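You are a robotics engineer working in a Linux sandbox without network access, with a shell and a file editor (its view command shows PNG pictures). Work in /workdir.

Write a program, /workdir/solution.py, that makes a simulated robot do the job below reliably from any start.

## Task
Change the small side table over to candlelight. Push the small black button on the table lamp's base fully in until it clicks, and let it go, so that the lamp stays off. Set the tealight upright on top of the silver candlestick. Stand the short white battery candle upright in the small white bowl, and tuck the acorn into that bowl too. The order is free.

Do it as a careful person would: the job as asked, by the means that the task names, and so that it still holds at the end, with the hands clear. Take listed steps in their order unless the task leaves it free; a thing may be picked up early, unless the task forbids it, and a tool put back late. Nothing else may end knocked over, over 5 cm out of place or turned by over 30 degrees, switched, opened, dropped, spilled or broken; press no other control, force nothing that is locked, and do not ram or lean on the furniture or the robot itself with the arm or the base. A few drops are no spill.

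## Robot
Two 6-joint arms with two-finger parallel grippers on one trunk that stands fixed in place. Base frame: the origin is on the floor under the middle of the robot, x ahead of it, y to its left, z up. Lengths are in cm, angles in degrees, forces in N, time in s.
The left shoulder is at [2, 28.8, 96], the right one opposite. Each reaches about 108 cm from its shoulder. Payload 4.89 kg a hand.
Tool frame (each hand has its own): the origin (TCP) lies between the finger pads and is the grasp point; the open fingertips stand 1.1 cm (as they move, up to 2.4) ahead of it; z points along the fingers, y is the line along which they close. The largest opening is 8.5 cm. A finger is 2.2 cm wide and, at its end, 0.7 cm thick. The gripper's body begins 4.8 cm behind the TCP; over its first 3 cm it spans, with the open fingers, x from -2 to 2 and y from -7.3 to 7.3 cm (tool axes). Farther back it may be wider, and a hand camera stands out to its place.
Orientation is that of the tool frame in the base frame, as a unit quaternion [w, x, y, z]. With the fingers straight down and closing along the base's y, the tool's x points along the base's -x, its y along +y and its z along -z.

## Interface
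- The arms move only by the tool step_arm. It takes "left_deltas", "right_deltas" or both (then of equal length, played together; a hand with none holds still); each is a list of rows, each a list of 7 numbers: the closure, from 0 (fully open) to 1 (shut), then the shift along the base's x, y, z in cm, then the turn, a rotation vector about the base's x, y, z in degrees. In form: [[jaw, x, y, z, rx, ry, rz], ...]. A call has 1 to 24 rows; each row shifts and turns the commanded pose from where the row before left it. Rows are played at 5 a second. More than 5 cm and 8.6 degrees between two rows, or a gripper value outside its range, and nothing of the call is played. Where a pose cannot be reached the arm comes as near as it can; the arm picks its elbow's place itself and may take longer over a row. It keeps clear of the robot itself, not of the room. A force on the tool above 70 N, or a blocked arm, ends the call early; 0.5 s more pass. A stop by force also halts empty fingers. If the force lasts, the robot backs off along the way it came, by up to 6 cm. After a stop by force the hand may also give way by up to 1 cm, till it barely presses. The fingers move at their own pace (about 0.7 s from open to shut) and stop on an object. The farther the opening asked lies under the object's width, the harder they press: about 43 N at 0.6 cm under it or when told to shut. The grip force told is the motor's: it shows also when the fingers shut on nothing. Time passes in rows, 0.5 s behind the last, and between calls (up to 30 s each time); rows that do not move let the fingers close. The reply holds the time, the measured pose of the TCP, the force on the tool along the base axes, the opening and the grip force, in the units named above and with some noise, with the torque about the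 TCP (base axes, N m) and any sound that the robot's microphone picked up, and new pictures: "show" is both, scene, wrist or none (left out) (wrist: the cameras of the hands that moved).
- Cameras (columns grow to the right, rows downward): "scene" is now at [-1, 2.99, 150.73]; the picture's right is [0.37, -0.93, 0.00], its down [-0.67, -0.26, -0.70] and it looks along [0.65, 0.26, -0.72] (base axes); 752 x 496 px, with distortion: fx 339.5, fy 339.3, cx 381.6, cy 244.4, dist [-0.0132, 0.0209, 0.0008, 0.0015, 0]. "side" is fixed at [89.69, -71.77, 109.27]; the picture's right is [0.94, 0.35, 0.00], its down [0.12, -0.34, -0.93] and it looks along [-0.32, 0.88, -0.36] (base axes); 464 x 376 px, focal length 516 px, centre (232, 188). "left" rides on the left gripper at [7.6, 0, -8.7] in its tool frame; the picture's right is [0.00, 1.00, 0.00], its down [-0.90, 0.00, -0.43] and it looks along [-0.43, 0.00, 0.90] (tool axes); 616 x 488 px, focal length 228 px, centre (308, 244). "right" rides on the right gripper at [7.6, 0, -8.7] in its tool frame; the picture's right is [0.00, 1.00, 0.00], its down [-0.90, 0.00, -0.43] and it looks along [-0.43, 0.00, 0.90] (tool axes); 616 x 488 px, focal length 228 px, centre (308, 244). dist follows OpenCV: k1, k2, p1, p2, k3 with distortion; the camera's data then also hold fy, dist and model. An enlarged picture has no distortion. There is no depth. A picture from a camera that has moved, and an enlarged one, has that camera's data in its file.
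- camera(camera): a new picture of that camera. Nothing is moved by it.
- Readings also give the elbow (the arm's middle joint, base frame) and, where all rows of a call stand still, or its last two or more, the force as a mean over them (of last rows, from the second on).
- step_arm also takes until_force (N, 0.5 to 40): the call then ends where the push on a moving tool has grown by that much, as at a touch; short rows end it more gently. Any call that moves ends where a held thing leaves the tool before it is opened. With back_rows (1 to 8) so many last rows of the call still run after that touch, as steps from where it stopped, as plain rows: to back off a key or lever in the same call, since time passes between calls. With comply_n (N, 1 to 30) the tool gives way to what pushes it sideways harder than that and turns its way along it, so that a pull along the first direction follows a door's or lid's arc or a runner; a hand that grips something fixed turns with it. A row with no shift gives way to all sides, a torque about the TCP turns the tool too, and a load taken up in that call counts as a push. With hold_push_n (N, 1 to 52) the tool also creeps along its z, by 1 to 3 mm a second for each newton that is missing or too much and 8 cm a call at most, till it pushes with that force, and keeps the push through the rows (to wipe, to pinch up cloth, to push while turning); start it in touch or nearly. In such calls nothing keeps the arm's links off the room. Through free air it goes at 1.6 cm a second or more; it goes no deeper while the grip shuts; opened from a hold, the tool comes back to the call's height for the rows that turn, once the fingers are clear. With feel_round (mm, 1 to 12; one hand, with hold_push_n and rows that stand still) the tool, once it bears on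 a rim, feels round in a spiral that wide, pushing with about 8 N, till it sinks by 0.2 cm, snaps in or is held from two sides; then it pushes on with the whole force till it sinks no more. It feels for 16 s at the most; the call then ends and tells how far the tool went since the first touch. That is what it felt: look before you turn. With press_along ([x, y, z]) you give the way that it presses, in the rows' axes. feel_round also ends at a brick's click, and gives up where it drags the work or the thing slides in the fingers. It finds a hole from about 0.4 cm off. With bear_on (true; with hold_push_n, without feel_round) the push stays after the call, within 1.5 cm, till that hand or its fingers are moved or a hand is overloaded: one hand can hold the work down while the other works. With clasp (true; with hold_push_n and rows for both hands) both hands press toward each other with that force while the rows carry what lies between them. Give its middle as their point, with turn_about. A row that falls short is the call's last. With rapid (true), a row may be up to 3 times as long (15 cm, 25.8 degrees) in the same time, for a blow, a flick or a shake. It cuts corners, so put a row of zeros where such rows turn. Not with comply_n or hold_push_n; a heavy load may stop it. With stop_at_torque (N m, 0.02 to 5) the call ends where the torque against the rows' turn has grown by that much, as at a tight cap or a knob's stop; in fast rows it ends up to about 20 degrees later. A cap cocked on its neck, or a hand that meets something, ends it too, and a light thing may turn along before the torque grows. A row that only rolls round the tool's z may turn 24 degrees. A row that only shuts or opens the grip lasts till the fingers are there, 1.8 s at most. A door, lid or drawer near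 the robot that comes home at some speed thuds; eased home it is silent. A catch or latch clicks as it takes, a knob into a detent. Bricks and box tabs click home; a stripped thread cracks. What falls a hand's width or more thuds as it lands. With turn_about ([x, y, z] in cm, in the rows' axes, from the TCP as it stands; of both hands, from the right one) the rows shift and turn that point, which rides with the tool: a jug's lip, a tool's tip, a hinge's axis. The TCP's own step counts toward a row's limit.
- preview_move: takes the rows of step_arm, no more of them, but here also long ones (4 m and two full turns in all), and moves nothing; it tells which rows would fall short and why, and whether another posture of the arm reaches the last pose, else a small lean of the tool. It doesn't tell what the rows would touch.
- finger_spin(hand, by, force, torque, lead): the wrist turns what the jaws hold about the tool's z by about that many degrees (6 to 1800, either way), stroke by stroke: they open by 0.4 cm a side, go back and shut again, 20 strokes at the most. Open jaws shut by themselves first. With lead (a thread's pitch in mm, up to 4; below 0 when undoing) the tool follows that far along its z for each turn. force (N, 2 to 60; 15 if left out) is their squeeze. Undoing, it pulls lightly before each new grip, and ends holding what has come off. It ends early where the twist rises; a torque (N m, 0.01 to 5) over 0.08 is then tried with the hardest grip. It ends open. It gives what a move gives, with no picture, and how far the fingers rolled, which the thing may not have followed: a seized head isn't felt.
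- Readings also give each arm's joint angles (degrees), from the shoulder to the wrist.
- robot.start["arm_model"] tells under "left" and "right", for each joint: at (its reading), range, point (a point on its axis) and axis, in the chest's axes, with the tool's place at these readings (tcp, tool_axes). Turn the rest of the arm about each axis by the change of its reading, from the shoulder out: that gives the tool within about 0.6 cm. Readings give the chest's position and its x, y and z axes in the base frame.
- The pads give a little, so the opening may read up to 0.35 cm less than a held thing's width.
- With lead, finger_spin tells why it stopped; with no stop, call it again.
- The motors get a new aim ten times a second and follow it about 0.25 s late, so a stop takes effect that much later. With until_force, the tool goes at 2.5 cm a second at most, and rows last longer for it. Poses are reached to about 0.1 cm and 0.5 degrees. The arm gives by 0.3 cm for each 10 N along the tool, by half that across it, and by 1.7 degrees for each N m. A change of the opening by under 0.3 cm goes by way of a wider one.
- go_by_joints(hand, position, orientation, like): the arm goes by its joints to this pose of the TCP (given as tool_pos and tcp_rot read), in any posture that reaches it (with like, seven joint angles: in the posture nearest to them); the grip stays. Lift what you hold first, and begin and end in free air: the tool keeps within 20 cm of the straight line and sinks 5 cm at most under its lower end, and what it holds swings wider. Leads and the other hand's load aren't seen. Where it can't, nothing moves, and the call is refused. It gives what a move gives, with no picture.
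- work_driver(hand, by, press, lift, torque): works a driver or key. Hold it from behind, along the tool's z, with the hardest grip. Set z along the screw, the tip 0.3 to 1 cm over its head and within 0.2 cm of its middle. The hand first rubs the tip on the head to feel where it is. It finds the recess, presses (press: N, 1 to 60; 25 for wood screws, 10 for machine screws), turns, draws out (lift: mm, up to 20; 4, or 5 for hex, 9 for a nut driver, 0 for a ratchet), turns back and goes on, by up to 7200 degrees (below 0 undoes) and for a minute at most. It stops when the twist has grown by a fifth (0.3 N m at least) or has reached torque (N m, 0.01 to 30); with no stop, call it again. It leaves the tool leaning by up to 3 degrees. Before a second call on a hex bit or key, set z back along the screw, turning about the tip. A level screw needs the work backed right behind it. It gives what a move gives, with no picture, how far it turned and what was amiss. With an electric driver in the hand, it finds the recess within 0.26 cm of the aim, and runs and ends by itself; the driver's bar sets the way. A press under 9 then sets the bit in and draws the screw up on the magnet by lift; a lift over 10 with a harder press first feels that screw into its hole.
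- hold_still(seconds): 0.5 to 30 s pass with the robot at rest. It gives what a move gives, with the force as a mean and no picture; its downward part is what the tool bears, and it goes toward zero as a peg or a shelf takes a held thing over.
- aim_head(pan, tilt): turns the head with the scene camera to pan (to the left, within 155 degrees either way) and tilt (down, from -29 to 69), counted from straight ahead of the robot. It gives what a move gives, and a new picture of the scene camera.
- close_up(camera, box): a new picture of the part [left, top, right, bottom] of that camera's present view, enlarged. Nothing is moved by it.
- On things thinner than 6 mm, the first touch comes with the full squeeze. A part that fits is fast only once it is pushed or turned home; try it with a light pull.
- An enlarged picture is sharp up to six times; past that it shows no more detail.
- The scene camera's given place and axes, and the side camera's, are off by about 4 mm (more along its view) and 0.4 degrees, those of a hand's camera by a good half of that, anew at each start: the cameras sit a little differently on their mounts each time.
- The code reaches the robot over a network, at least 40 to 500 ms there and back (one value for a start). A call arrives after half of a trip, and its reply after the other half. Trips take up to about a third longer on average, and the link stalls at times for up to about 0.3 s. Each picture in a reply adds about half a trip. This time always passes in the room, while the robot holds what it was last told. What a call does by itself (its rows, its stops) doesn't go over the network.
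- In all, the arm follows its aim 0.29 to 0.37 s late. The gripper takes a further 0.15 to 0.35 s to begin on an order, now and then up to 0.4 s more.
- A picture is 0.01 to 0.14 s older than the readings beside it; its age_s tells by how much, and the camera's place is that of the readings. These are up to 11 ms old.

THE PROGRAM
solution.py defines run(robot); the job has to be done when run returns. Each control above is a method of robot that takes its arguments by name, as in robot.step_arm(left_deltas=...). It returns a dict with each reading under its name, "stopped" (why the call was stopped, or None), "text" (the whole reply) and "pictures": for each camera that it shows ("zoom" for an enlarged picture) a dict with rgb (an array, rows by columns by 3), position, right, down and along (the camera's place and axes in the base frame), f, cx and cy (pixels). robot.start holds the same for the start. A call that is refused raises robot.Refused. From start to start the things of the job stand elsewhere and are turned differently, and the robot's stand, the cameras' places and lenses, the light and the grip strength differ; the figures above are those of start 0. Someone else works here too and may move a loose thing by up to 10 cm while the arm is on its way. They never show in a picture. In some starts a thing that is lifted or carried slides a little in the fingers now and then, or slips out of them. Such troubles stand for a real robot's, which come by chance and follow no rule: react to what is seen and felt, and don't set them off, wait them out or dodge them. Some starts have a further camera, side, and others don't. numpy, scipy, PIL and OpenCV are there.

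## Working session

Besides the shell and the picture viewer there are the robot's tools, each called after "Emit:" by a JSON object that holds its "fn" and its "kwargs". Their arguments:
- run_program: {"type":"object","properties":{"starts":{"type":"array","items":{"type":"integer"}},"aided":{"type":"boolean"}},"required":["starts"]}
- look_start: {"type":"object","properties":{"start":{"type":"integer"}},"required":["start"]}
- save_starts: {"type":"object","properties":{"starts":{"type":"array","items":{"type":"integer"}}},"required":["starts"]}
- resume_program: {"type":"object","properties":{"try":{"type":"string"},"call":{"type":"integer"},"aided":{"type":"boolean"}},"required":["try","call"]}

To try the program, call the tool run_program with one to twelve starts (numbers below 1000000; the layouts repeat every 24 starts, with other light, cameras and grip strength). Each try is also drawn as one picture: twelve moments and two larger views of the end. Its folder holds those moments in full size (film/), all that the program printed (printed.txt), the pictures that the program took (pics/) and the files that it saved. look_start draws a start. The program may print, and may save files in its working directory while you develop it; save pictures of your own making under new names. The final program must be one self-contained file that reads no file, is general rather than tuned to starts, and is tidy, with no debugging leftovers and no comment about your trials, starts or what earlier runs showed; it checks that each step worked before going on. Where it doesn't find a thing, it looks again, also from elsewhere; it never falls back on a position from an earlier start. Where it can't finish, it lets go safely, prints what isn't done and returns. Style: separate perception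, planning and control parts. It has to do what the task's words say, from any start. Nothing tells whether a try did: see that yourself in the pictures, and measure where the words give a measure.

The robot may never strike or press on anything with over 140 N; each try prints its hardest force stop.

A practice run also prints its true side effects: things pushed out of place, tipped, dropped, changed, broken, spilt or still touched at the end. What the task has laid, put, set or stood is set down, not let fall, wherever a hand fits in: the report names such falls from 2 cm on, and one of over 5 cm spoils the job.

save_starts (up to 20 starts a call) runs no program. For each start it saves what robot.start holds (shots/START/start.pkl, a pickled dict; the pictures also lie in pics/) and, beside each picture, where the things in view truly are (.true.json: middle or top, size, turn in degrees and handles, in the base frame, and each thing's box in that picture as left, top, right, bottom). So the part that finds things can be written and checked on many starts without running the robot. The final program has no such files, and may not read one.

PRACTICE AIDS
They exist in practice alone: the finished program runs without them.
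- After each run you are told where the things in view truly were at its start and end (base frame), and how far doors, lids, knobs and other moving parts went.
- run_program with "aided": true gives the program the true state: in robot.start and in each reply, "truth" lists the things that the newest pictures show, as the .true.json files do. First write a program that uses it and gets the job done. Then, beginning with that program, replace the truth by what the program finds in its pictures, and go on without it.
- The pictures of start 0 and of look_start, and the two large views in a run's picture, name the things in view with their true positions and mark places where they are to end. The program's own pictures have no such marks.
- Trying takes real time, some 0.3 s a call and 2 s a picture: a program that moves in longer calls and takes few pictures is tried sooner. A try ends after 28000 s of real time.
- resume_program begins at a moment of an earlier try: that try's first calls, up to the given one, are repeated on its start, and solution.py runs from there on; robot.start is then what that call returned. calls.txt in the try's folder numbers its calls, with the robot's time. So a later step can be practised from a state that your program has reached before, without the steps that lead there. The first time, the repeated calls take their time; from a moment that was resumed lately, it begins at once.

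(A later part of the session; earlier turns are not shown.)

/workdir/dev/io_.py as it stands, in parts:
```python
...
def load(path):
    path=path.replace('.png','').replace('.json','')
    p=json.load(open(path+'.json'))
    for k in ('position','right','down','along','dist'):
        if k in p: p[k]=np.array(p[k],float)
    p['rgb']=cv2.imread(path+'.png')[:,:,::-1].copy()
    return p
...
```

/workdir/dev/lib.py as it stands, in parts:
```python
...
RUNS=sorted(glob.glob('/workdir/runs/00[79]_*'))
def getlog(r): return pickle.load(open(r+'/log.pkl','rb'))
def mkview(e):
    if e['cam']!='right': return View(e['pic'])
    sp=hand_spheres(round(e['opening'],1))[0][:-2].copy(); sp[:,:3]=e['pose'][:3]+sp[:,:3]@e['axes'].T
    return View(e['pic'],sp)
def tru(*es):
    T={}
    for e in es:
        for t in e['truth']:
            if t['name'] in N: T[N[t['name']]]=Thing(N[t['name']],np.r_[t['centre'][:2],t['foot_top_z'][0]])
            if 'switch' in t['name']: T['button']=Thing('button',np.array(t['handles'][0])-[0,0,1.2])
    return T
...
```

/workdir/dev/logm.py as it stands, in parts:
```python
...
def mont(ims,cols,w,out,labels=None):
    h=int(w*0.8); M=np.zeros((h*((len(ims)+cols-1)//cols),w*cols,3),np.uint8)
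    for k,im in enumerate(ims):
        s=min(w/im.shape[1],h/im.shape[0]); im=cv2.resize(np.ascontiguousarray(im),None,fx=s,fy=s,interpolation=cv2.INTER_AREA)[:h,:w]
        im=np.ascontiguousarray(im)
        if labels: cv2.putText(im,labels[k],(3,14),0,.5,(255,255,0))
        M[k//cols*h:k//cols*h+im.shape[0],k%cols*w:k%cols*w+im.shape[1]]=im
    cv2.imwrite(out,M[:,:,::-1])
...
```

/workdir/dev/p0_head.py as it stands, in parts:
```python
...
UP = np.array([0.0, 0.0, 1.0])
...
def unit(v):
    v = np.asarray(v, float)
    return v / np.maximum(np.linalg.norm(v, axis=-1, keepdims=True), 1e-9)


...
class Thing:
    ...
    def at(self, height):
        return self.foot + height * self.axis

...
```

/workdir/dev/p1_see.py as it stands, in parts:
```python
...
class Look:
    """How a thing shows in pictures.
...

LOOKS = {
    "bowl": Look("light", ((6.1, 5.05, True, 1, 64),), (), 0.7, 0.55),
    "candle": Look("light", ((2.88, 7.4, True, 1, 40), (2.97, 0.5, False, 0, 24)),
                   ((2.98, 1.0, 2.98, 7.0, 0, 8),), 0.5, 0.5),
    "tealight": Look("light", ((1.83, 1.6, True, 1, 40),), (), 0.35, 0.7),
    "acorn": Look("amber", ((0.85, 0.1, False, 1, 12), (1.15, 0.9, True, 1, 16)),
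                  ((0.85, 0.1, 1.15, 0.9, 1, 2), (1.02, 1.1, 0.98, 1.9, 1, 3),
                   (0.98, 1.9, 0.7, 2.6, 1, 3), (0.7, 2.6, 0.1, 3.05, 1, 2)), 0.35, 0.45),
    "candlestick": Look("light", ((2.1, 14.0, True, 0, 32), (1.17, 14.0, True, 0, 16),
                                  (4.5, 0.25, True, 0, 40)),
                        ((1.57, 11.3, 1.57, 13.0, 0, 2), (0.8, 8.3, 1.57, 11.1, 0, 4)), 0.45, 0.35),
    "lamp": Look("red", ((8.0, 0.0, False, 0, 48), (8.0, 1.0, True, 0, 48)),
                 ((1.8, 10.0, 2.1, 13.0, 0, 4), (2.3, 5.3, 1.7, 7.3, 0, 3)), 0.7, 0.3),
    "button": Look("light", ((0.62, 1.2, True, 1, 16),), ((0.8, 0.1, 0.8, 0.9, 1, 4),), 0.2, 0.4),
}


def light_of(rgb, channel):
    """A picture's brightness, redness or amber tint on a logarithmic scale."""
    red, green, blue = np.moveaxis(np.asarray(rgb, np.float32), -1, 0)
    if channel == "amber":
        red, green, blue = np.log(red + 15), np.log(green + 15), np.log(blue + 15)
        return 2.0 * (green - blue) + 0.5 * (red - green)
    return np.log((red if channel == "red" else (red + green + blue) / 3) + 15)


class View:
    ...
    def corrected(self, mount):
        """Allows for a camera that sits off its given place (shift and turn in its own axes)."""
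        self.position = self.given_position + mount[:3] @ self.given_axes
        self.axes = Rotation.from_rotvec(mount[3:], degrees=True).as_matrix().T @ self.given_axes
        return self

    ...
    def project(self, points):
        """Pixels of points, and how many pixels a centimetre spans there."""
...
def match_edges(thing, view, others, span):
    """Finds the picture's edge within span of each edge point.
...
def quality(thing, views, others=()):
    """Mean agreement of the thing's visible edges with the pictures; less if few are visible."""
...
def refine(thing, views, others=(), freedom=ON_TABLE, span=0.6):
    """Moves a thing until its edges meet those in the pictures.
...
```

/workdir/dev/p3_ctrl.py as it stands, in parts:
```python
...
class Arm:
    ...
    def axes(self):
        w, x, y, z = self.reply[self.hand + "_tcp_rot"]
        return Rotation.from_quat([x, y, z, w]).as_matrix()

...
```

```bash
cd /workdir; cat dev/exp1.py; cat dev/lib.py dev/t1.py dev/logm.py; nproc; free -g
```

```text
import pickle
CAM=np.array([7.6,0,-8.7]); CAM_AXES=np.array([[0,1,0],[-0.9033,0,-0.429],[-0.429,0,0.9033]])
def run(robot):
    np.set_printoptions(suppress=True,linewidth=160)
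    arm=Arm(robot,'right'); other=Arm(robot,'left')
    N={'small bowl':'bowl','short battery candle':'candle','tealight':'tealight','acorn':'acorn','candlestick':'candlestick','table lamp':'lamp'}
    world=World(61.0,{}); tilt={}; log=[]; held=[None]; t0=[0]
    def upd(r,say=None):
        for t in r['truth']:
            if t['name'] in N:
                n=N[t['name']]; tilt[n]=t['tilt']
                if n!=held[0] and n in world.things and np.linalg.norm(world.things[n].foot[:2]-t['centre'][:2])>0.3: print('  MOVED',n,world.things[n].foot,t['centre'],arm.reply['clock'])
                world.things[n]=Thing(n,np.r_[t['centre'][:2],t['foot_top_z'][0]])
                if say and n in say: print('   ',n,t['centre'],'tilt',t['tilt'],t['foot_top_z'])
            if 'switch' in t['name']: world.button=np.array(t['handles'][0])
    def look(tag,say=None,cam='right',at=None,rad=0):
        if at is None: r=robot.camera(camera=cam); p=r['pictures'][cam]
        else:
            if cam=='right': A=CAM_AXES@arm.axes.T; d=A@(at-arm.position-arm.axes@CAM); f,cx,cy,W,H=228.4,308,244,616,488
            else: d=np.array([head[k] for k in ('right','down','along')])@(at-head['position']); f,cx,cy,W,H=head['f'],head['cx'],head['cy'],752,496
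            h=min(max(f*rad/d[2],H/12),H/2); w=h*W/H; u=np.clip(cx+f*d[0]/d[2],w,W-w); v=np.clip(cy+f*d[1]/d[2],h,H-h)
            r=robot.close_up(camera=cam,box=[int(u-w),int(v-h),int(u+w),int(v+h)]); p=r['pictures']['zoom']
        upd(r,say); log.append(dict(tag=tag,cam=cam,pic=p,truth=r['truth'],pose=arm.pose,opening=arm.opening,axes=arm.axes)); pickle.dump(log,open('log.pkl','wb'))
    def rep(s): print(s,arm.reply['clock'],np.round(arm.pose,1),arm.force,arm.opening,(arm.reply['stopped'] or '')[:70],{k:v for k,v in arm.reply.items() if 'sound' in k or 'hear' in k} or '')
    upd(robot.start)
    other.go([np.array([30,28,92,0,0.])])
    r=robot.aim_head(pan=5,tilt=50); upd(r); world.mark_table(); head=r['pictures']['scene']; log.append(dict(tag='head0',cam='scene',pic=head,truth=r['truth']))
    pl=Planner(ArmModel(robot.start,'right'),world,arm)
    T=world.things
    look('head',cam='scene',at=T['bowl'].foot+[5,8,5],rad=25)
    F=T['bowl'].foot+[7,4,3]
    for yaw,lean,dist in ((90,30,32),(50,12,27),(5,25,32),(-70,-22,27)):
        poses=np.array([[0,0,0,yaw+dy,lean+dl] for dy in (0,-10,10) for dl in (0,-5,5)],float); R=tool_axes(poses)
        poses[:,:3]=F-R@(CAM+dist*np.array([-0.2,0,0.98]))
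        poses=np.vstack([poses+np.r_[b*unit(F-T['lamp'].foot)*[1,1,0],0,0] for b in (0,4,8,12)])
        g,room=pl.choose(poses,np.arange(len(poses))*.01,8.5,rises=(0,),enough=3)
        arm.go(pl.route(g,8.5,margin=2.5),cm=4,degrees=8); look('survey',at=F+[0,2,0],rad=18)
    def pick(name,opening,width,leans,yaws,pref,tipz=None):
        for k in range(4):
            t=T[name]; was=t.foot.copy()
            poses=np.array([[0,0,0,y,l] for y in yaws for l in leans],float); R=tool_axes(poses)
            if name=='candle': poses[:,:3]=t.foot+[0,0,6.0]
            else:
                poses[:,:3]=t.foot-R@[0,0,tip_ahead(width)]; s=np.sin(np.radians(poses[:,4]))
                poses[:,2]+=0.35+1.1*abs(s); poses[:,:3]+=heading(poses[:,3])*(1.3*s)[:,None]
            g,room=pl.choose(poses,abs(poses[:,3]-pref[0])/400+abs(poses[:,4]-pref[1])/100,opening,name)
            pass
            arm.go(pl.route(shifted(g,[0,0,7]),arm.opening)); arm.set_opening(opening); look('above '+name)
            if np.linalg.norm(T[name].foot-was)>0.3: continue
            s=arm.follow([g],cm=1.0,until_force=5)
            if s: rep('down')
            look('at '+name)
            if np.linalg.norm(T[name].foot-was)<0.3: break
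            arm.go([shifted(g,[0,0,7])])
        arm.settle(g); arm.set_opening(0); held[0]=name; look('held '+name,at=T[name].at(T[name].height/2),rad=5)
        t=T.pop(name); R=arm.axes
        if arm.opening<1: raise Trouble('empty')
        return Thing(name,R.T@(t.foot-arm.position),R.T@UP)
    def place(load,foot,yaw,lean,rise,op,extra=0.5):
        g=np.r_[0.,0,0,yaw,lean]; g[:3]=foot-tool_axes(g)@load.foot
        way=pl.carry(shifted(g,[0,0,rise]),arm.opening,load); t0[0]=arm.reply['clock']
        arm.go(way,cm=1.2); look('over '+load.name); t=T.pop(load.name)
        d=t.foot-(arm.position+arm.axes@load.foot)
        if np.linalg.norm(d)>.2 or tilt[load.name]>3: print('   slide',np.round(d,2),tilt[load.name])
        if load.name!='acorn': g[:3]-=d
        arm.go([np.r_[g[:2],arm.pose[2],g[3:]],shifted(g,[0,0,1])],cm=1); look('low '+load.name); T.pop(load.name)
        s=arm.follow([shifted(g,[0,0,-extra])],cm=0.2,until_force=2.5)
        if s and 'left the' in s: raise Trouble(s)
        arm.set_opening(op)
        arm.go([shifted(arm.pose,[0,0,rise])],cm=1); look('done '+load.name); held[0]=None
    def do(name):
        if name=='candle':
            load=pick('candle',8.5,6,(15,20,25),range(-30,131,10),(75,20))
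            place(load,T['bowl'].foot+0.6*heading(161.)+[0,0,0.4],70,arm.pose[4],5.5,7.2)
        if name=='acorn':
            load=pick('acorn',4.5,2.3,(-15,-20),range(-130,31,10),(-70,-15))
            d=unit((T['bowl'].foot-T['candle'].foot)*[1,1,0])
            place(load,T['bowl'].foot+d*3.8+[0,0,1.3],azimuth(d),-13,5.5,3.0)
        if name=='tealight':
            load=pick('tealight',5.8,3.8,(36,),range(-30,131,10),(70,36))
            place(load,T['candlestick'].at(14),50,36,2,5.8)
    for name in ('candle','acorn','tealight'):
        for k in range(3):
            try:
                do(name); break
            except Trouble as e:
                rep(f'TROUBLE {name} carry began {t0[0]} '+str(e)[:40]); look('lost '+name,[name]); robot.camera(camera='side')
                arm.go([shifted(arm.pose,-4*arm.axes[:,2])]); arm.set_opening(8.5); look('lost '+name,[name]); held[0]=None
                if name not in T or tilt[name]>20 or T[name].foot[2]<60: T.pop(name,0); return
    arm.go([shifted(arm.pose,-8*arm.axes[:,2])])
    arm.set_opening(0)
    poses=np.array([[0,0,0,y,l] for y in range(40,150,5) for l in (35,40,45)],float)
    poses[:,:3]=world.button-tool_axes(poses)@[1.0,0,2.4]
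    g,room=pl.choose(poses+[0,0,1.5,0,0],abs(poses[:,3]-95)/200+poses[:,4]/200,0,rises=(0,1.5),enough=3)
    arm.go(pl.route(shifted(g,-7*tool_axes(g)[:,2]),0)); look('button far',at=world.button,rad=9); arm.go([g],cm=1); arm.settle(g); look('button near',at=world.button,rad=5)
    arm.follow([shifted(g,[0,0,-2.3])],cm=0.15,until_force=2); pass
    for k in range(10):
        arm.play([[0,0,-0.12,0,0,0],[0]*6,[0]*6,[0]*6])
        if arm.force[2]>7: break
    arm.go([g],cm=1); arm.go([shifted(g,-12*tool_axes(g)[:,2])]); arm.go(pl.route(np.array([62,-25,88,40,10.]),0)); look('end',None,'scene'); look('end',cam='scene',at=T['bowl'].foot+[5,8,5],rad=25)
import sys,pickle,glob,time; sys.path.insert(0,'/workdir/dev')
exec(''.join(open(f'/workdir/dev/{f}.py').read() for f in ('p0_head','p1_see','p2_plan')))
from logm import mont
np.set_printoptions(suppress=True,linewidth=200,precision=2)
N={'small bowl':'bowl','short battery candle':'candle','tealight':'tealight','acorn':'acorn','candlestick':'candlestick','table lamp':'lamp'}
RUNS=sorted(glob.glob('/workdir/runs/00[79]_*'))
def getlog(r): return pickle.load(open(r+'/log.pkl','rb'))
def mkview(e):
    if e['cam']!='right': return View(e['pic'])
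    sp=hand_spheres(round(e['opening'],1))[0][:-2].copy(); sp[:,:3]=e['pose'][:3]+sp[:,:3]@e['axes'].T
    return View(e['pic'],sp)
def tru(*es):
    T={}
    for e in es:
        for t in e['truth']:
            if t['name'] in N: T[N[t['name']]]=Thing(N[t['name']],np.r_[t['centre'][:2],t['foot_top_z'][0]])
            if 'switch' in t['name']: T['button']=Thing('button',np.array(t['handles'][0])-[0,0,1.2])
    return T
def draw(view,things,others=None,gam=0.7,k=1):
    im=np.ascontiguousarray((255*(view.rgb/255.)**gam).astype(np.uint8))
    for t in things:
        if t is None: continue
        p,n,c,_=visible_edges(t,view,[o for o in (others or things) if o is not None and o.name!=t.name and o.name!='button' and t.name!='button'])
        for u,v in view.project(p)[0]: cv2.circle(im,(int(u*16),int(v*16)),int(16*k),(0,255,0),-1,cv2.LINE_AA,4)
    return im
from lib import *
for r in RUNS:
    L=getlog(r); T=tru(*L[:6]); V=[mkview(e) for e in L if e['tag']=='survey']
    t0=time.time(); found={}; out=[]
    c=T['bowl'].foot+[5,8,0.5]
    for n in ('bowl','lamp','candlestick','candle','tealight','acorn'):
        th,q=search(n,V,[(table_grid(c,28,LOOKS[n].step),UP)],list(found.values())); found[n]=th
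        out.append(f'{n[:6]} {np.linalg.norm(th.foot[:2]-T[n].foot[:2]):.2f} q{q:.2f}')
    t1=time.time()
    for k in range(2):
        mount,level=calibrate(V,[found[n] for n in ('bowl','candle','tealight','candlestick')])
        for n in found:
            found[n].foot[2]=level; o=[x for x in found.values() if x.name!=n]; found[n]=refine(found[n],V,o)
    print(r[-8:],' '.join(out),f'{t1-t0:.0f}s {time.time()-t1:.0f}s'); print('    ',mount,round(level,2),*[f"{n[:6]}{found[n].foot[:2]-T[n].foot[:2]}q{quality(found[n],V,[x for x in found.values() if x.name!=n]):.2f}" for n in found])
mont([draw(v,list(found.values())+[T['button']]) for v in V],2,616,'/workdir/pics/a.png')
import pickle,sys,cv2,numpy as np
def mont(ims,cols,w,out,labels=None):
    h=int(w*0.8); M=np.zeros((h*((len(ims)+cols-1)//cols),w*cols,3),np.uint8)
    for k,im in enumerate(ims):
        s=min(w/im.shape[1],h/im.shape[0]); im=cv2.resize(np.ascontiguousarray(im),None,fx=s,fy=s,interpolation=cv2.INTER_AREA)[:h,:w]
        im=np.ascontiguousarray(im)
        if labels: cv2.putText(im,labels[k],(3,14),0,.5,(255,255,0))
        M[k//cols*h:k//cols*h+im.shape[0],k%cols*w:k%cols*w+im.shape[1]]=im
    cv2.imwrite(out,M[:,:,::-1])
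if __name__=='__main__':
    L=pickle.load(open(sys.argv[1]+'/log.pkl','rb'))
    idx=[i for i,e in enumerate(L) if len(sys.argv)<5 or any(t in e['tag'] for t in sys.argv[4:])]
    mont([L[i]['pic']['rgb'] for i in idx],int(sys.argv[2]),int(sys.argv[3]),'pics/a.png',[f"{i} {L[i]['tag']}" for i in idx])
2
               total        used        free      shared  buff/cache   available
Mem:               3           0           3           0           0           3
Swap:              0           0           0
```

```bash
cd /workdir; python3 dev/logm.py runs/009_start5 6 330; cat shots/0/*.true.json | head -c 3500; ls shots/0 shots/0/pics; python3 -c "
import pickle
L=pickle.load(open('runs/009_start5/log.pkl','rb'))
for t in L[2]['truth']: print(t)
print({k:(v if k!='rgb' else v.shape) for k,v in L[2]['pic'].items()})
print({k:(v if k!='rgb' else v.shape) for k,v in L[0]['pic'].items()})
print({k:(v if k!='rgb' else v.shape) for k,v in L[1]['pic'].items()})
print({k:(v if k!='rgb' else v.shape) for k,v in L[6]['pic'].items()})
"
```

```text
shots/0:
pics
start.pkl

shots/0/pics:
000_left.json
000_left.png
000_left.true.json
000_right.json
000_right.png
000_right.true.json
000_scene.json
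000_scene.png
000_scene.true.json
000_side.json
000_side.png
000_side.true.json
{'name': 'table lamp switch', 'centre': [76.9, 19.4, 64.3], 'handles': [[76.9, 19.4, 64.9]], 'moves': 'slides', 'axis': [0.0, 0.0, -1.0], 'now': -0.0, 'shut_open': [0.0, 0.3]}
{'name': 'tealight', 'centre': [75.5, -6.0, 61.8], 'size': [3.8, 3.8, 1.7], 'yaw': 0.0, 'tilt': 0, 'foot_top_z': [61.0, 62.7]}
{'name': 'candlestick', 'centre': [64.0, 10.5, 68.0], 'size': [9.0, 9.0, 14.0], 'yaw': 0.0, 'tilt': 0, 'foot_top_z': [61.0, 75.0]}
{'name': 'short battery candle', 'centre': [84.0, -5.0, 65.9], 'size': [6.0, 6.0, 9.9], 'yaw': 0.0, 'tilt': 0, 'foot_top_z': [61.0, 70.9]}
{'name': 'acorn bowl', 'top': [65.0, -2.0, 61.4], 'size': [5.5, 5.5], 'yaw': 0.0}
{'name': 'acorn', 'centre': [74.6, -0.5, 62.5], 'size': [2.4, 2.4, 3.1], 'yaw': 157.0, 'tilt': 0, 'foot_top_z': [61.0, 64.1]}
{'name': 'small bowl', 'centre': [65.0, -2.0, 63.5], 'size': [12.4, 12.1, 5.1], 'yaw': 0.0, 'tilt': 0, 'foot_top_z': [61.0, 66.1]}
{'name': 'table lamp', 'centre': [74.1, 24.0, 94.3], 'size': [41.6, 41.6, 66.6], 'yaw': 0.0, 'tilt': 0, 'foot_top_z': [61.0, 127.6]}
{'position': array([ 71.96, -19.2 ,  88.  ]), 'right': array([-1.0e+00, -1.0e-04, -1.6e-03]), 'down': array([-0.0014,  0.5655,  0.8248]), 'along': array([ 0.0009,  0.8248, -0.5655]), 'f': 443.8, 'cx': 309.0, 'cy': 334.4, 'age_s': 0.097, 'rgb': (488, 616, 3)}
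{'position': array([ -0.85,   0.69, 150.12]), 'right': array([ 0.0888, -0.996 ,  0.    ]), 'down': array([-0.7624, -0.068 , -0.6435]), 'along': array([ 0.6409,  0.0572, -0.7655]), 'f': 351.8, 'cx': 381.6, 'cy': 244.4, 'fy': 351.6, 'dist': array([-0.0132,  0.0209,  0.0008,  0.0015,  0.    ]), 'model': 'radial', 'age_s': 0.078, 'rgb': (496, 752, 3)}
{'position': array([ -0.85,   0.69, 150.12]), 'right': array([ 0.0888, -0.996 ,  0.    ]), 'down': array([-0.7624, -0.068 , -0.6435]), 'along': array([ 0.641 ,  0.0572, -0.7654]), 'f': 1089.5, 'cx': 369.2, 'cy': 253.0, 'age_s': 0.077, 'rgb': (497, 752, 3)}
{'position': array([ 80.54, -14.64,  79.68]), 'right': array([-0.9386,  0.3451,  0.0043]), 'down': array([0.2447, 0.6568, 0.7132]), 'along': array([ 0.2433,  0.6705, -0.7009]), 'f': 228.4, 'cx': 308.0, 'cy': 244.0, 'age_s': 0.079, 'rgb': (488, 616, 3)}cat: 'shots/0/*.true.json': No such file or directory
```

View /workdir/pics/a.png

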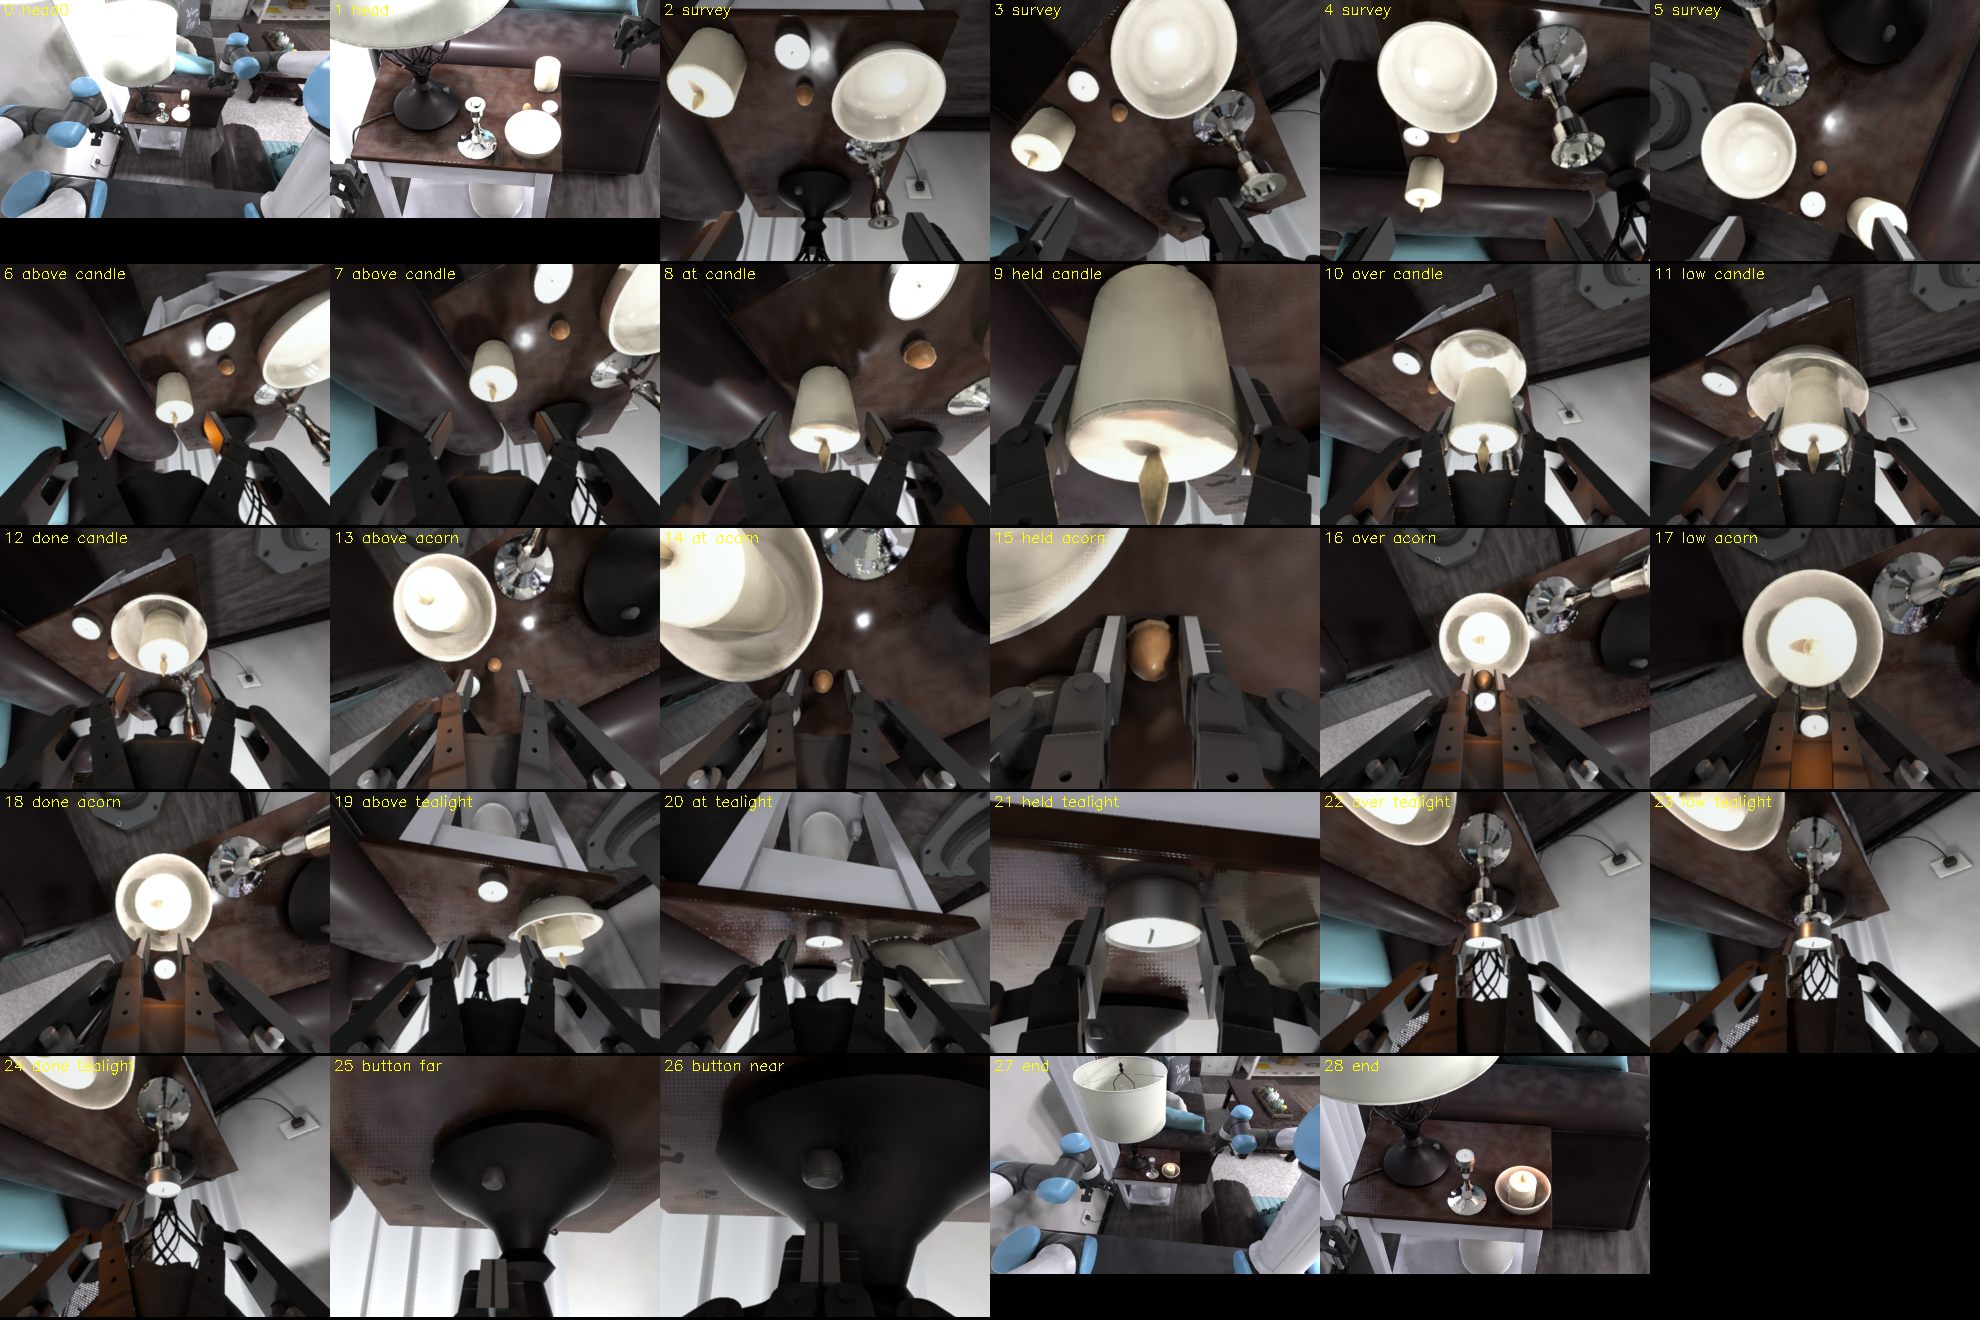

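```bash
cd /workdir/dev; cat > t2.py <<'EOF'
from lib import *
import dataclasses
# gather matches per rim/flank
def parts(name):
    L=LOOKS[name]
    return [('rim',i,dataclasses.replace(L,rims=(r,),flanks=())) for i,r in enumerate(L.rims)]+[('fl',i,dataclasses.replace(L,rims=(),flanks=(f,))) for i,f in enumerate(L.flanks)]
names=['bowl','candle','tealight','candlestick','acorn']
data=[]; keys=[]
for ri,r in enumerate(RUNS):
    L=getlog(r); T0=tru(*L[:6])
    first=[i for i,e in enumerate(L) if e['tag']=='above candle'][0]
    for e in L[2:first+1]+[e for e in L if e['tag'] in('above acorn','above tealight')]:
        v=mkview(e); T=tru(*L[:[id(x) for x in L].index(id(e))+1]); T.pop('button',0); Tn=tru(e)
        for n in names:
            if n not in Tn or Tn[n].foot[2]>61.05: continue
            if n=='bowl' and e['tag']=='above tealight': continue
            o=[x for x in T.values() if x.name!=n]
            s=refine(T[n],[v],o,span=0.6)
            if quality(s,[v],o)<LOOKS[n].sure: continue
            full=LOOKS[n]
            for kind,i,lk in parts(n):
                LOOKS[n]=lk
                p,pl,w=match_edges(s,v,o,0.2)
                LOOKS[n]=full
                if len(p):
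                    key=(n,kind,i)
                    if key not in keys: keys.append(key)
                    data.append((ri,v,keys.index(key),names.index(n),p-s.foot,T[n].foot,pl@v.axes.T,w))
        v.cache={}; v.rgb=None
print(len(data))
nk=len(keys); nr=len(RUNS)
def err(x):
    M=x[:6*nr].reshape(-1,6); P=x[6*nr:6*nr+2*nk].reshape(-1,2); O=x[6*nr+2*nk:].reshape(-1,2)
    out=[M.ravel()*0.1,P.ravel()*0.3,O.ravel()*0.3]
    last=None
    for ri,v,k,ni,p,foot,pl,w in data:
        if v is not last: v.corrected(M[ri]); last=v
        rad=unit(p*[1,1,0])
        q=foot+p+P[k,0]*rad+(P[k,1]*UP if keys[k][1]=='rim' else 0)+np.r_[O[ni],0]-v.position
        out.append(w*((pl@v.axes)*q).sum(1))
    return np.concatenate(out)
x=np.zeros(6*nr+2*nk+2*len(names))
x=least_squares(err,x,loss='soft_l1',f_scale=0.06,max_nfev=25).x
print(x[:6*nr].reshape(-1,6)); print(x[:6*nr].reshape(-1,6).mean(0))
P=x[6*nr:6*nr+2*nk].reshape(-1,2)
for k,p in zip(keys,P):
    l=LOOKS[k[0]]; print(k,(l.rims if k[1]=='rim' else l.flanks)[k[2]],p)
print(dict(zip(names,x[6*nr+2*nk:].reshape(-1,2))))
e=err(x); print(np.median(abs(e)),len(e))
EOF
time python3 t2.py
```

```text
857
[[ 0.13 -0.23 -0.17 -0.1   0.18  0.13]
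 [ 0.29 -0.01  0.05 -0.01 -0.02  0.03]
 [-0.09 -0.   -0.06 -0.02 -0.28 -0.04]
 [-0.12 -0.34  0.26 -0.01 -0.19 -0.05]
 [ 0.02 -0.22 -0.16  0.12  0.1  -0.08]
 [ 0.01 -0.09  0.47 -0.1   0.03  0.09]
 [-0.04 -0.09  0.    0.02 -0.05  0.02]
 [ 0.07 -0.42 -0.74  0.09 -0.11  0.11]
 [ 0.27 -0.03 -0.32  0.04  0.04  0.13]
 [ 0.11  0.14 -0.31 -0.04  0.08 -0.25]
 [-0.06 -0.01 -0.13 -0.17 -0.03  0.07]
 [ 0.08 -0.05  0.08  0.14  0.08  0.12]]
[ 0.06 -0.11 -0.09 -0.   -0.02  0.02]
('bowl', 'rim', 0) (6.1, 5.05, True, 1, 64) [0.12 0.  ]
('candle', 'rim', 0) (2.88, 7.4, True, 1, 40) [ 0.13 -0.01]
('candle', 'rim', 1) (2.97, 0.5, False, 0, 24) [0.02 0.06]
('candle', 'fl', 0) (2.98, 1.0, 2.98, 7.0, 0, 8) [ 0.05 -0.  ]
('tealight', 'rim', 0) (1.83, 1.6, True, 1, 40) [0.08 0.11]
('candlestick', 'rim', 0) (2.1, 14.0, True, 0, 32) [0.02 0.03]
('candlestick', 'rim', 1) (1.17, 14.0, True, 0, 16) [-0.02  0.04]
('candlestick', 'rim', 2) (4.5, 0.25, True, 0, 40) [-0.05  0.07]
('candlestick', 'fl', 0) (1.57, 11.3, 1.57, 13.0, 0, 2) [-0.01 -0.  ]
('candlestick', 'fl', 1) (0.8, 8.3, 1.57, 11.1, 0, 4) [-0.16 -0.  ]
('acorn', 'rim', 0) (0.85, 0.1, False, 1, 12) [-0.13  0.14]
('acorn', 'rim', 1) (1.15, 0.9, True, 1, 16) [-0.08  0.35]
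('acorn', 'fl', 0) (0.85, 0.1, 1.15, 0.9, 1, 2) [-0.2 -0. ]
('acorn', 'fl', 1) (1.02, 1.1, 0.98, 1.9, 1, 3) [0. 0.]
('acorn', 'fl', 2) (0.98, 1.9, 0.7, 2.6, 1, 3) [0.1 0. ]
('acorn', 'fl', 3) (0.7, 2.6, 0.1, 3.05, 1, 2) [0.41 0.  ]
{'bowl': array([-0.  ,  0.01]), 'candle': array([-0.01, -0.  ]), 'tealight': array([-0.01, -0.01]), 'candlestick': array([0.  , 0.01]), 'acorn': array([-0.02,  0.03])}
0.03024773965171427 16811<string>:340: RuntimeWarning: invalid value encountered in scalar divide

real	1m3.748s
user	1m3.418s
sys	0m3.140s
```

```bash
cd /workdir/dev; python3 - <<'EOF'
s=open('p1_see.py').read()
a=s.index('LOOKS = {'); b=s.index('def light_of')
s=s[:a]+'''LOOKS = {
    "bowl": Look("light", ((6.2, 5.05, True, 1, 64),), (), 0.7, 0.55),
    "candle": Look("light", ((3.0, 7.4, True, 1, 40), (2.99, 0.55, False, 0, 24)),
                   ((3.02, 1.0, 3.02, 7.0, 0, 8),), 0.5, 0.5),
    "tealight": Look("light", ((1.9, 1.7, True, 1, 40),), (), 0.35, 0.7),
    "acorn": Look("amber", ((0.72, 0.25, False, 1, 12), (1.07, 1.25, True, 1, 16)),
                  ((0.7, 0.2, 1.0, 0.9, 1, 2), (1.03, 1.1, 1.0, 1.9, 1, 3),
                   (1.02, 1.9, 0.8, 2.6, 1, 3), (0.8, 2.6, 0.4, 3.05, 1, 2)), 0.35, 0.45),
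    "candlestick": Look("light", ((2.12, 14.02, True, 0, 32), (1.15, 14.02, True, 0, 16),
                                  (4.45, 0.32, True, 0, 40)),
                        ((1.56, 11.3, 1.56, 13.0, 0, 2), (0.65, 8.3, 1.4, 11.1, 0, 4)), 0.45, 0.35),
    "lamp": Look("red", ((8.0, 0.0, False, 0, 48), (8.0, 1.0, True, 0, 48)),
                 ((1.8, 10.0, 2.1, 13.0, 0, 4), (2.3, 5.3, 1.7, 7.3, 0, 3)), 0.7, 0.3),
    "button": Look("light", ((0.62, 1.2, True, 1, 16),), ((0.8, 0.1, 0.8, 0.9, 1, 4),), 0.2, 0.4),
}


'''+s[b:]
open('p1_see.py','w').write(s)
EOF
python3 t1.py 2>&1 | grep -v Warn
cat > t3.py <<'EOF'
from lib import *
ims=[]
def crop(v,p,rad,gam=0.6):
    px,sc=v.project(p[None]); r=int(rad*sc[0]); im=(255*(v.rgb/255.)**gam).astype(np.uint8)
    return cv2.resize(cv2.getRectSubPix(np.ascontiguousarray(im),(2*r,2*r),tuple(map(float,px[0]))),(240,240),interpolation=cv2.INTER_CUBIC)
for r in RUNS[:4]:
    L=getlog(r)
    for e in L:
        if e['tag'] in('survey','at acorn','held acorn','at candle','over acorn'):
            T=tru(*L[:6],e); ims.append(crop(mkview(e),T['acorn'].at(1.5),2.5))
mont(ims,8,240,'/workdir/pics/a.png')
EOF
python3 t3.py
```

```text
7_start2 bowl 0.25 q0.90 lamp 0.33 q0.64 candle 0.63 q0.49 candle 0.22 q0.85 tealig 0.23 q0.87 acorn 0.17 q0.73 14s 2s
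     [ 0.11 -0.19  0.07  0.03  0.19  0.23] 60.97 bowl[0.12 0.07]q0.99 lamp[0.19 0.26]q0.77 candle[0.15 0.01]q0.71 candle[0.01 0.05]q0.94 tealig[0.06 0.04]q0.99 acorn[0.04 0.1 ]q0.87
7_start6 bowl 0.17 q0.63 lamp 0.33 q0.66 candle 0.71 q0.38 candle 0.34 q0.77 tealig 0.23 q0.73 acorn 0.40 q0.67 11s 2s
     [ 0.24  0.04  0.14  0.04  0.08 -0.05] 61.03 bowl[0.1  0.03]q0.98 lamp[0.11 0.29]q0.76 candle[ 0.08 -0.  ]q0.70 candle[0.03 0.05]q0.96 tealig[0.07 0.05]q0.97 acorn[0.08 0.05]q0.87
_start10 bowl 0.19 q0.57 lamp 0.27 q0.65 candle 0.35 q0.36 candle 0.66 q0.67 tealig 0.51 q0.68 acorn 0.45 q0.67 12s 2s
     [-0.12  0.02 -0.05  0.   -0.09 -0.12] 61.06 bowl[-0.04  0.05]q0.99 lamp[-0.09  0.31]q0.78 candle[-0.09  0.  ]q0.69 candle[-0.1   0.11]q0.95 tealig[-0.08  0.08]q0.99 acorn[-0.13  0.14]q0.87
_start13 bowl 0.20 q0.71 lamp 0.46 q0.54 candle 0.22 q0.57 candle 0.23 q0.83 tealig 0.21 q0.73 acorn 0.35 q0.62 11s 2s
     [-0.17 -0.36  0.48  0.06 -0.13  0.01] 61.02 bowl[0.08 0.03]q0.96 lamp[0.1  0.27]q0.73 candle[ 0.1  -0.05]q0.69 candle[-0.05  0.04]q0.95 tealig[0.03 0.02]q0.96 acorn[0.   0.08]q0.84
_start17 bowl 0.11 q0.82 lamp 0.19 q0.57 candle 0.39 q0.58 candle 0.27 q0.84 tealig 0.08 q0.87 acorn 0.08 q0.81 11s 2s
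     [-0.01 -0.22 -0.1   0.2   0.14 -0.07] 61.0 bowl[-0.01 -0.02]q0.98 lamp[0.02 0.19]q0.78 candle[-0.   -0.05]q0.76 candle[-0.09 -0.03]q0.94 tealig[-0.05 -0.03]q0.96 acorn[-0.08  0.05]q0.86
_start21 bowl 0.29 q0.61 lamp 0.24 q0.66 candle 0.34 q0.46 candle 0.37 q0.66 tealig 0.35 q0.68 acorn 0.10 q0.62 12s 2s
     [-0.03 -0.1   0.5  -0.13  0.07 -0.11] 61.01 bowl[ 0.07 -0.06]q0.97 lamp[0.09 0.23]q0.76 candle[ 0.04 -0.06]q0.74 candle[ 0.05 -0.02]q0.96 tealig[ 0.06 -0.03]q0.97 acorn[0.04 0.04]q0.86
_start23 bowl 0.12 q0.86 lamp 0.11 q0.61 candle 0.44 q0.45 candle 0.42 q0.87 tealig 0.26 q0.97 acorn 0.33 q0.82 11s 2s
     [-0.08 -0.08  0.11  0.18  0.07 -0.04] 60.98 bowl[-0.03  0.  ]q0.98 lamp[-0.08  0.2 ]q0.76 candle[-0.05 -0.07]q0.71 candle[-0.14  0.03]q0.96 tealig[-0.1 -0. ]q0.98 acorn[-0.16  0.08]q0.86
_start24 bowl 0.41 q0.55 lamp 0.82 q0.57 candle 0.48 q0.58 candle 0.45 q0.57 tealig 0.63 q0.69 acorn 0.18 q0.68 12s 3s
     [ 0.09 -0.39 -0.75  0.15 -0.09  0.08] 60.98 bowl[-0.03  0.05]q0.98 lamp[-0.22 -0.63]q0.66 candle[-0.03  0.09]q0.78 candle[0.   0.04]q0.94 tealig[0.   0.04]q0.99 acorn[-0.02  0.18]q0.86
9_start3 bowl 0.32 q0.76 lamp 0.42 q0.58 candle 0.76 q0.39 candle 0.43 q0.77 tealig 0.34 q0.82 acorn 0.30 q0.74 11s 3s
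     [ 0.29 -0.06 -0.25  0.05 -0.06  0.21] 61.0 bowl[-0.   -0.01]q0.99 lamp[0.11 0.14]q0.79 candle[ 0.05 -0.06]q0.72 candle[-0.11 -0.06]q0.94 tealig[-0.06 -0.04]q0.98 acorn[-0.07 -0.02]q0.87
9_start5 bowl 0.13 q0.60 lamp 0.49 q0.63 candle 0.47 q0.34 candle 0.62 q0.75 tealig 0.32 q0.84 acorn 0.19 q0.80 11s 2s
     [ 0.14  0.13 -0.15  0.06  0.05 -0.14] 60.99 bowl[-0.01  0.06]q0.98 lamp[-0.01  0.19]q0.76 candle[ 0.02 -0.05]q0.73 candle[-0.19  0.03]q0.95 tealig[-0.1   0.05]q0.97 acorn[-0.06  0.08]q0.89
9_start8 bowl 0.23 q0.54 lamp 0.34 q0.64 candle 0.42 q0.32 candle 0.66 q0.65 tealig 0.28 q0.66 acorn 0.22 q0.62 11s 3s
     [-0.1  -0.    0.   -0.13  0.04  0.01] 60.98 bowl[0.1  0.03]q0.98 lamp[0.13 0.27]q0.75 candle[ 0.09 -0.02]q0.74 candle[0.01 0.04]q0.96 tealig[0.07 0.04]q0.97 acorn[-0.01  0.11]q0.86
9_start9 bowl 0.22 q0.87 lamp 0.13 q0.70 candle 0.44 q0.46 candle 0.21 q0.87 tealig 0.13 q0.89 acorn 0.15 q0.89 14s 3s
     [-0.01 -0.07  0.05  0.09  0.34 -0.34] 61.02 bowl[ 0.04 -0.08]q0.98 lamp[-0.13  0.29]q0.78 candle[-0.08 -0.07]q0.68 candle[0.07 0.08]q0.96 tealig[0.08 0.01]q0.97 acorn[0.05 0.05]q0.92
```

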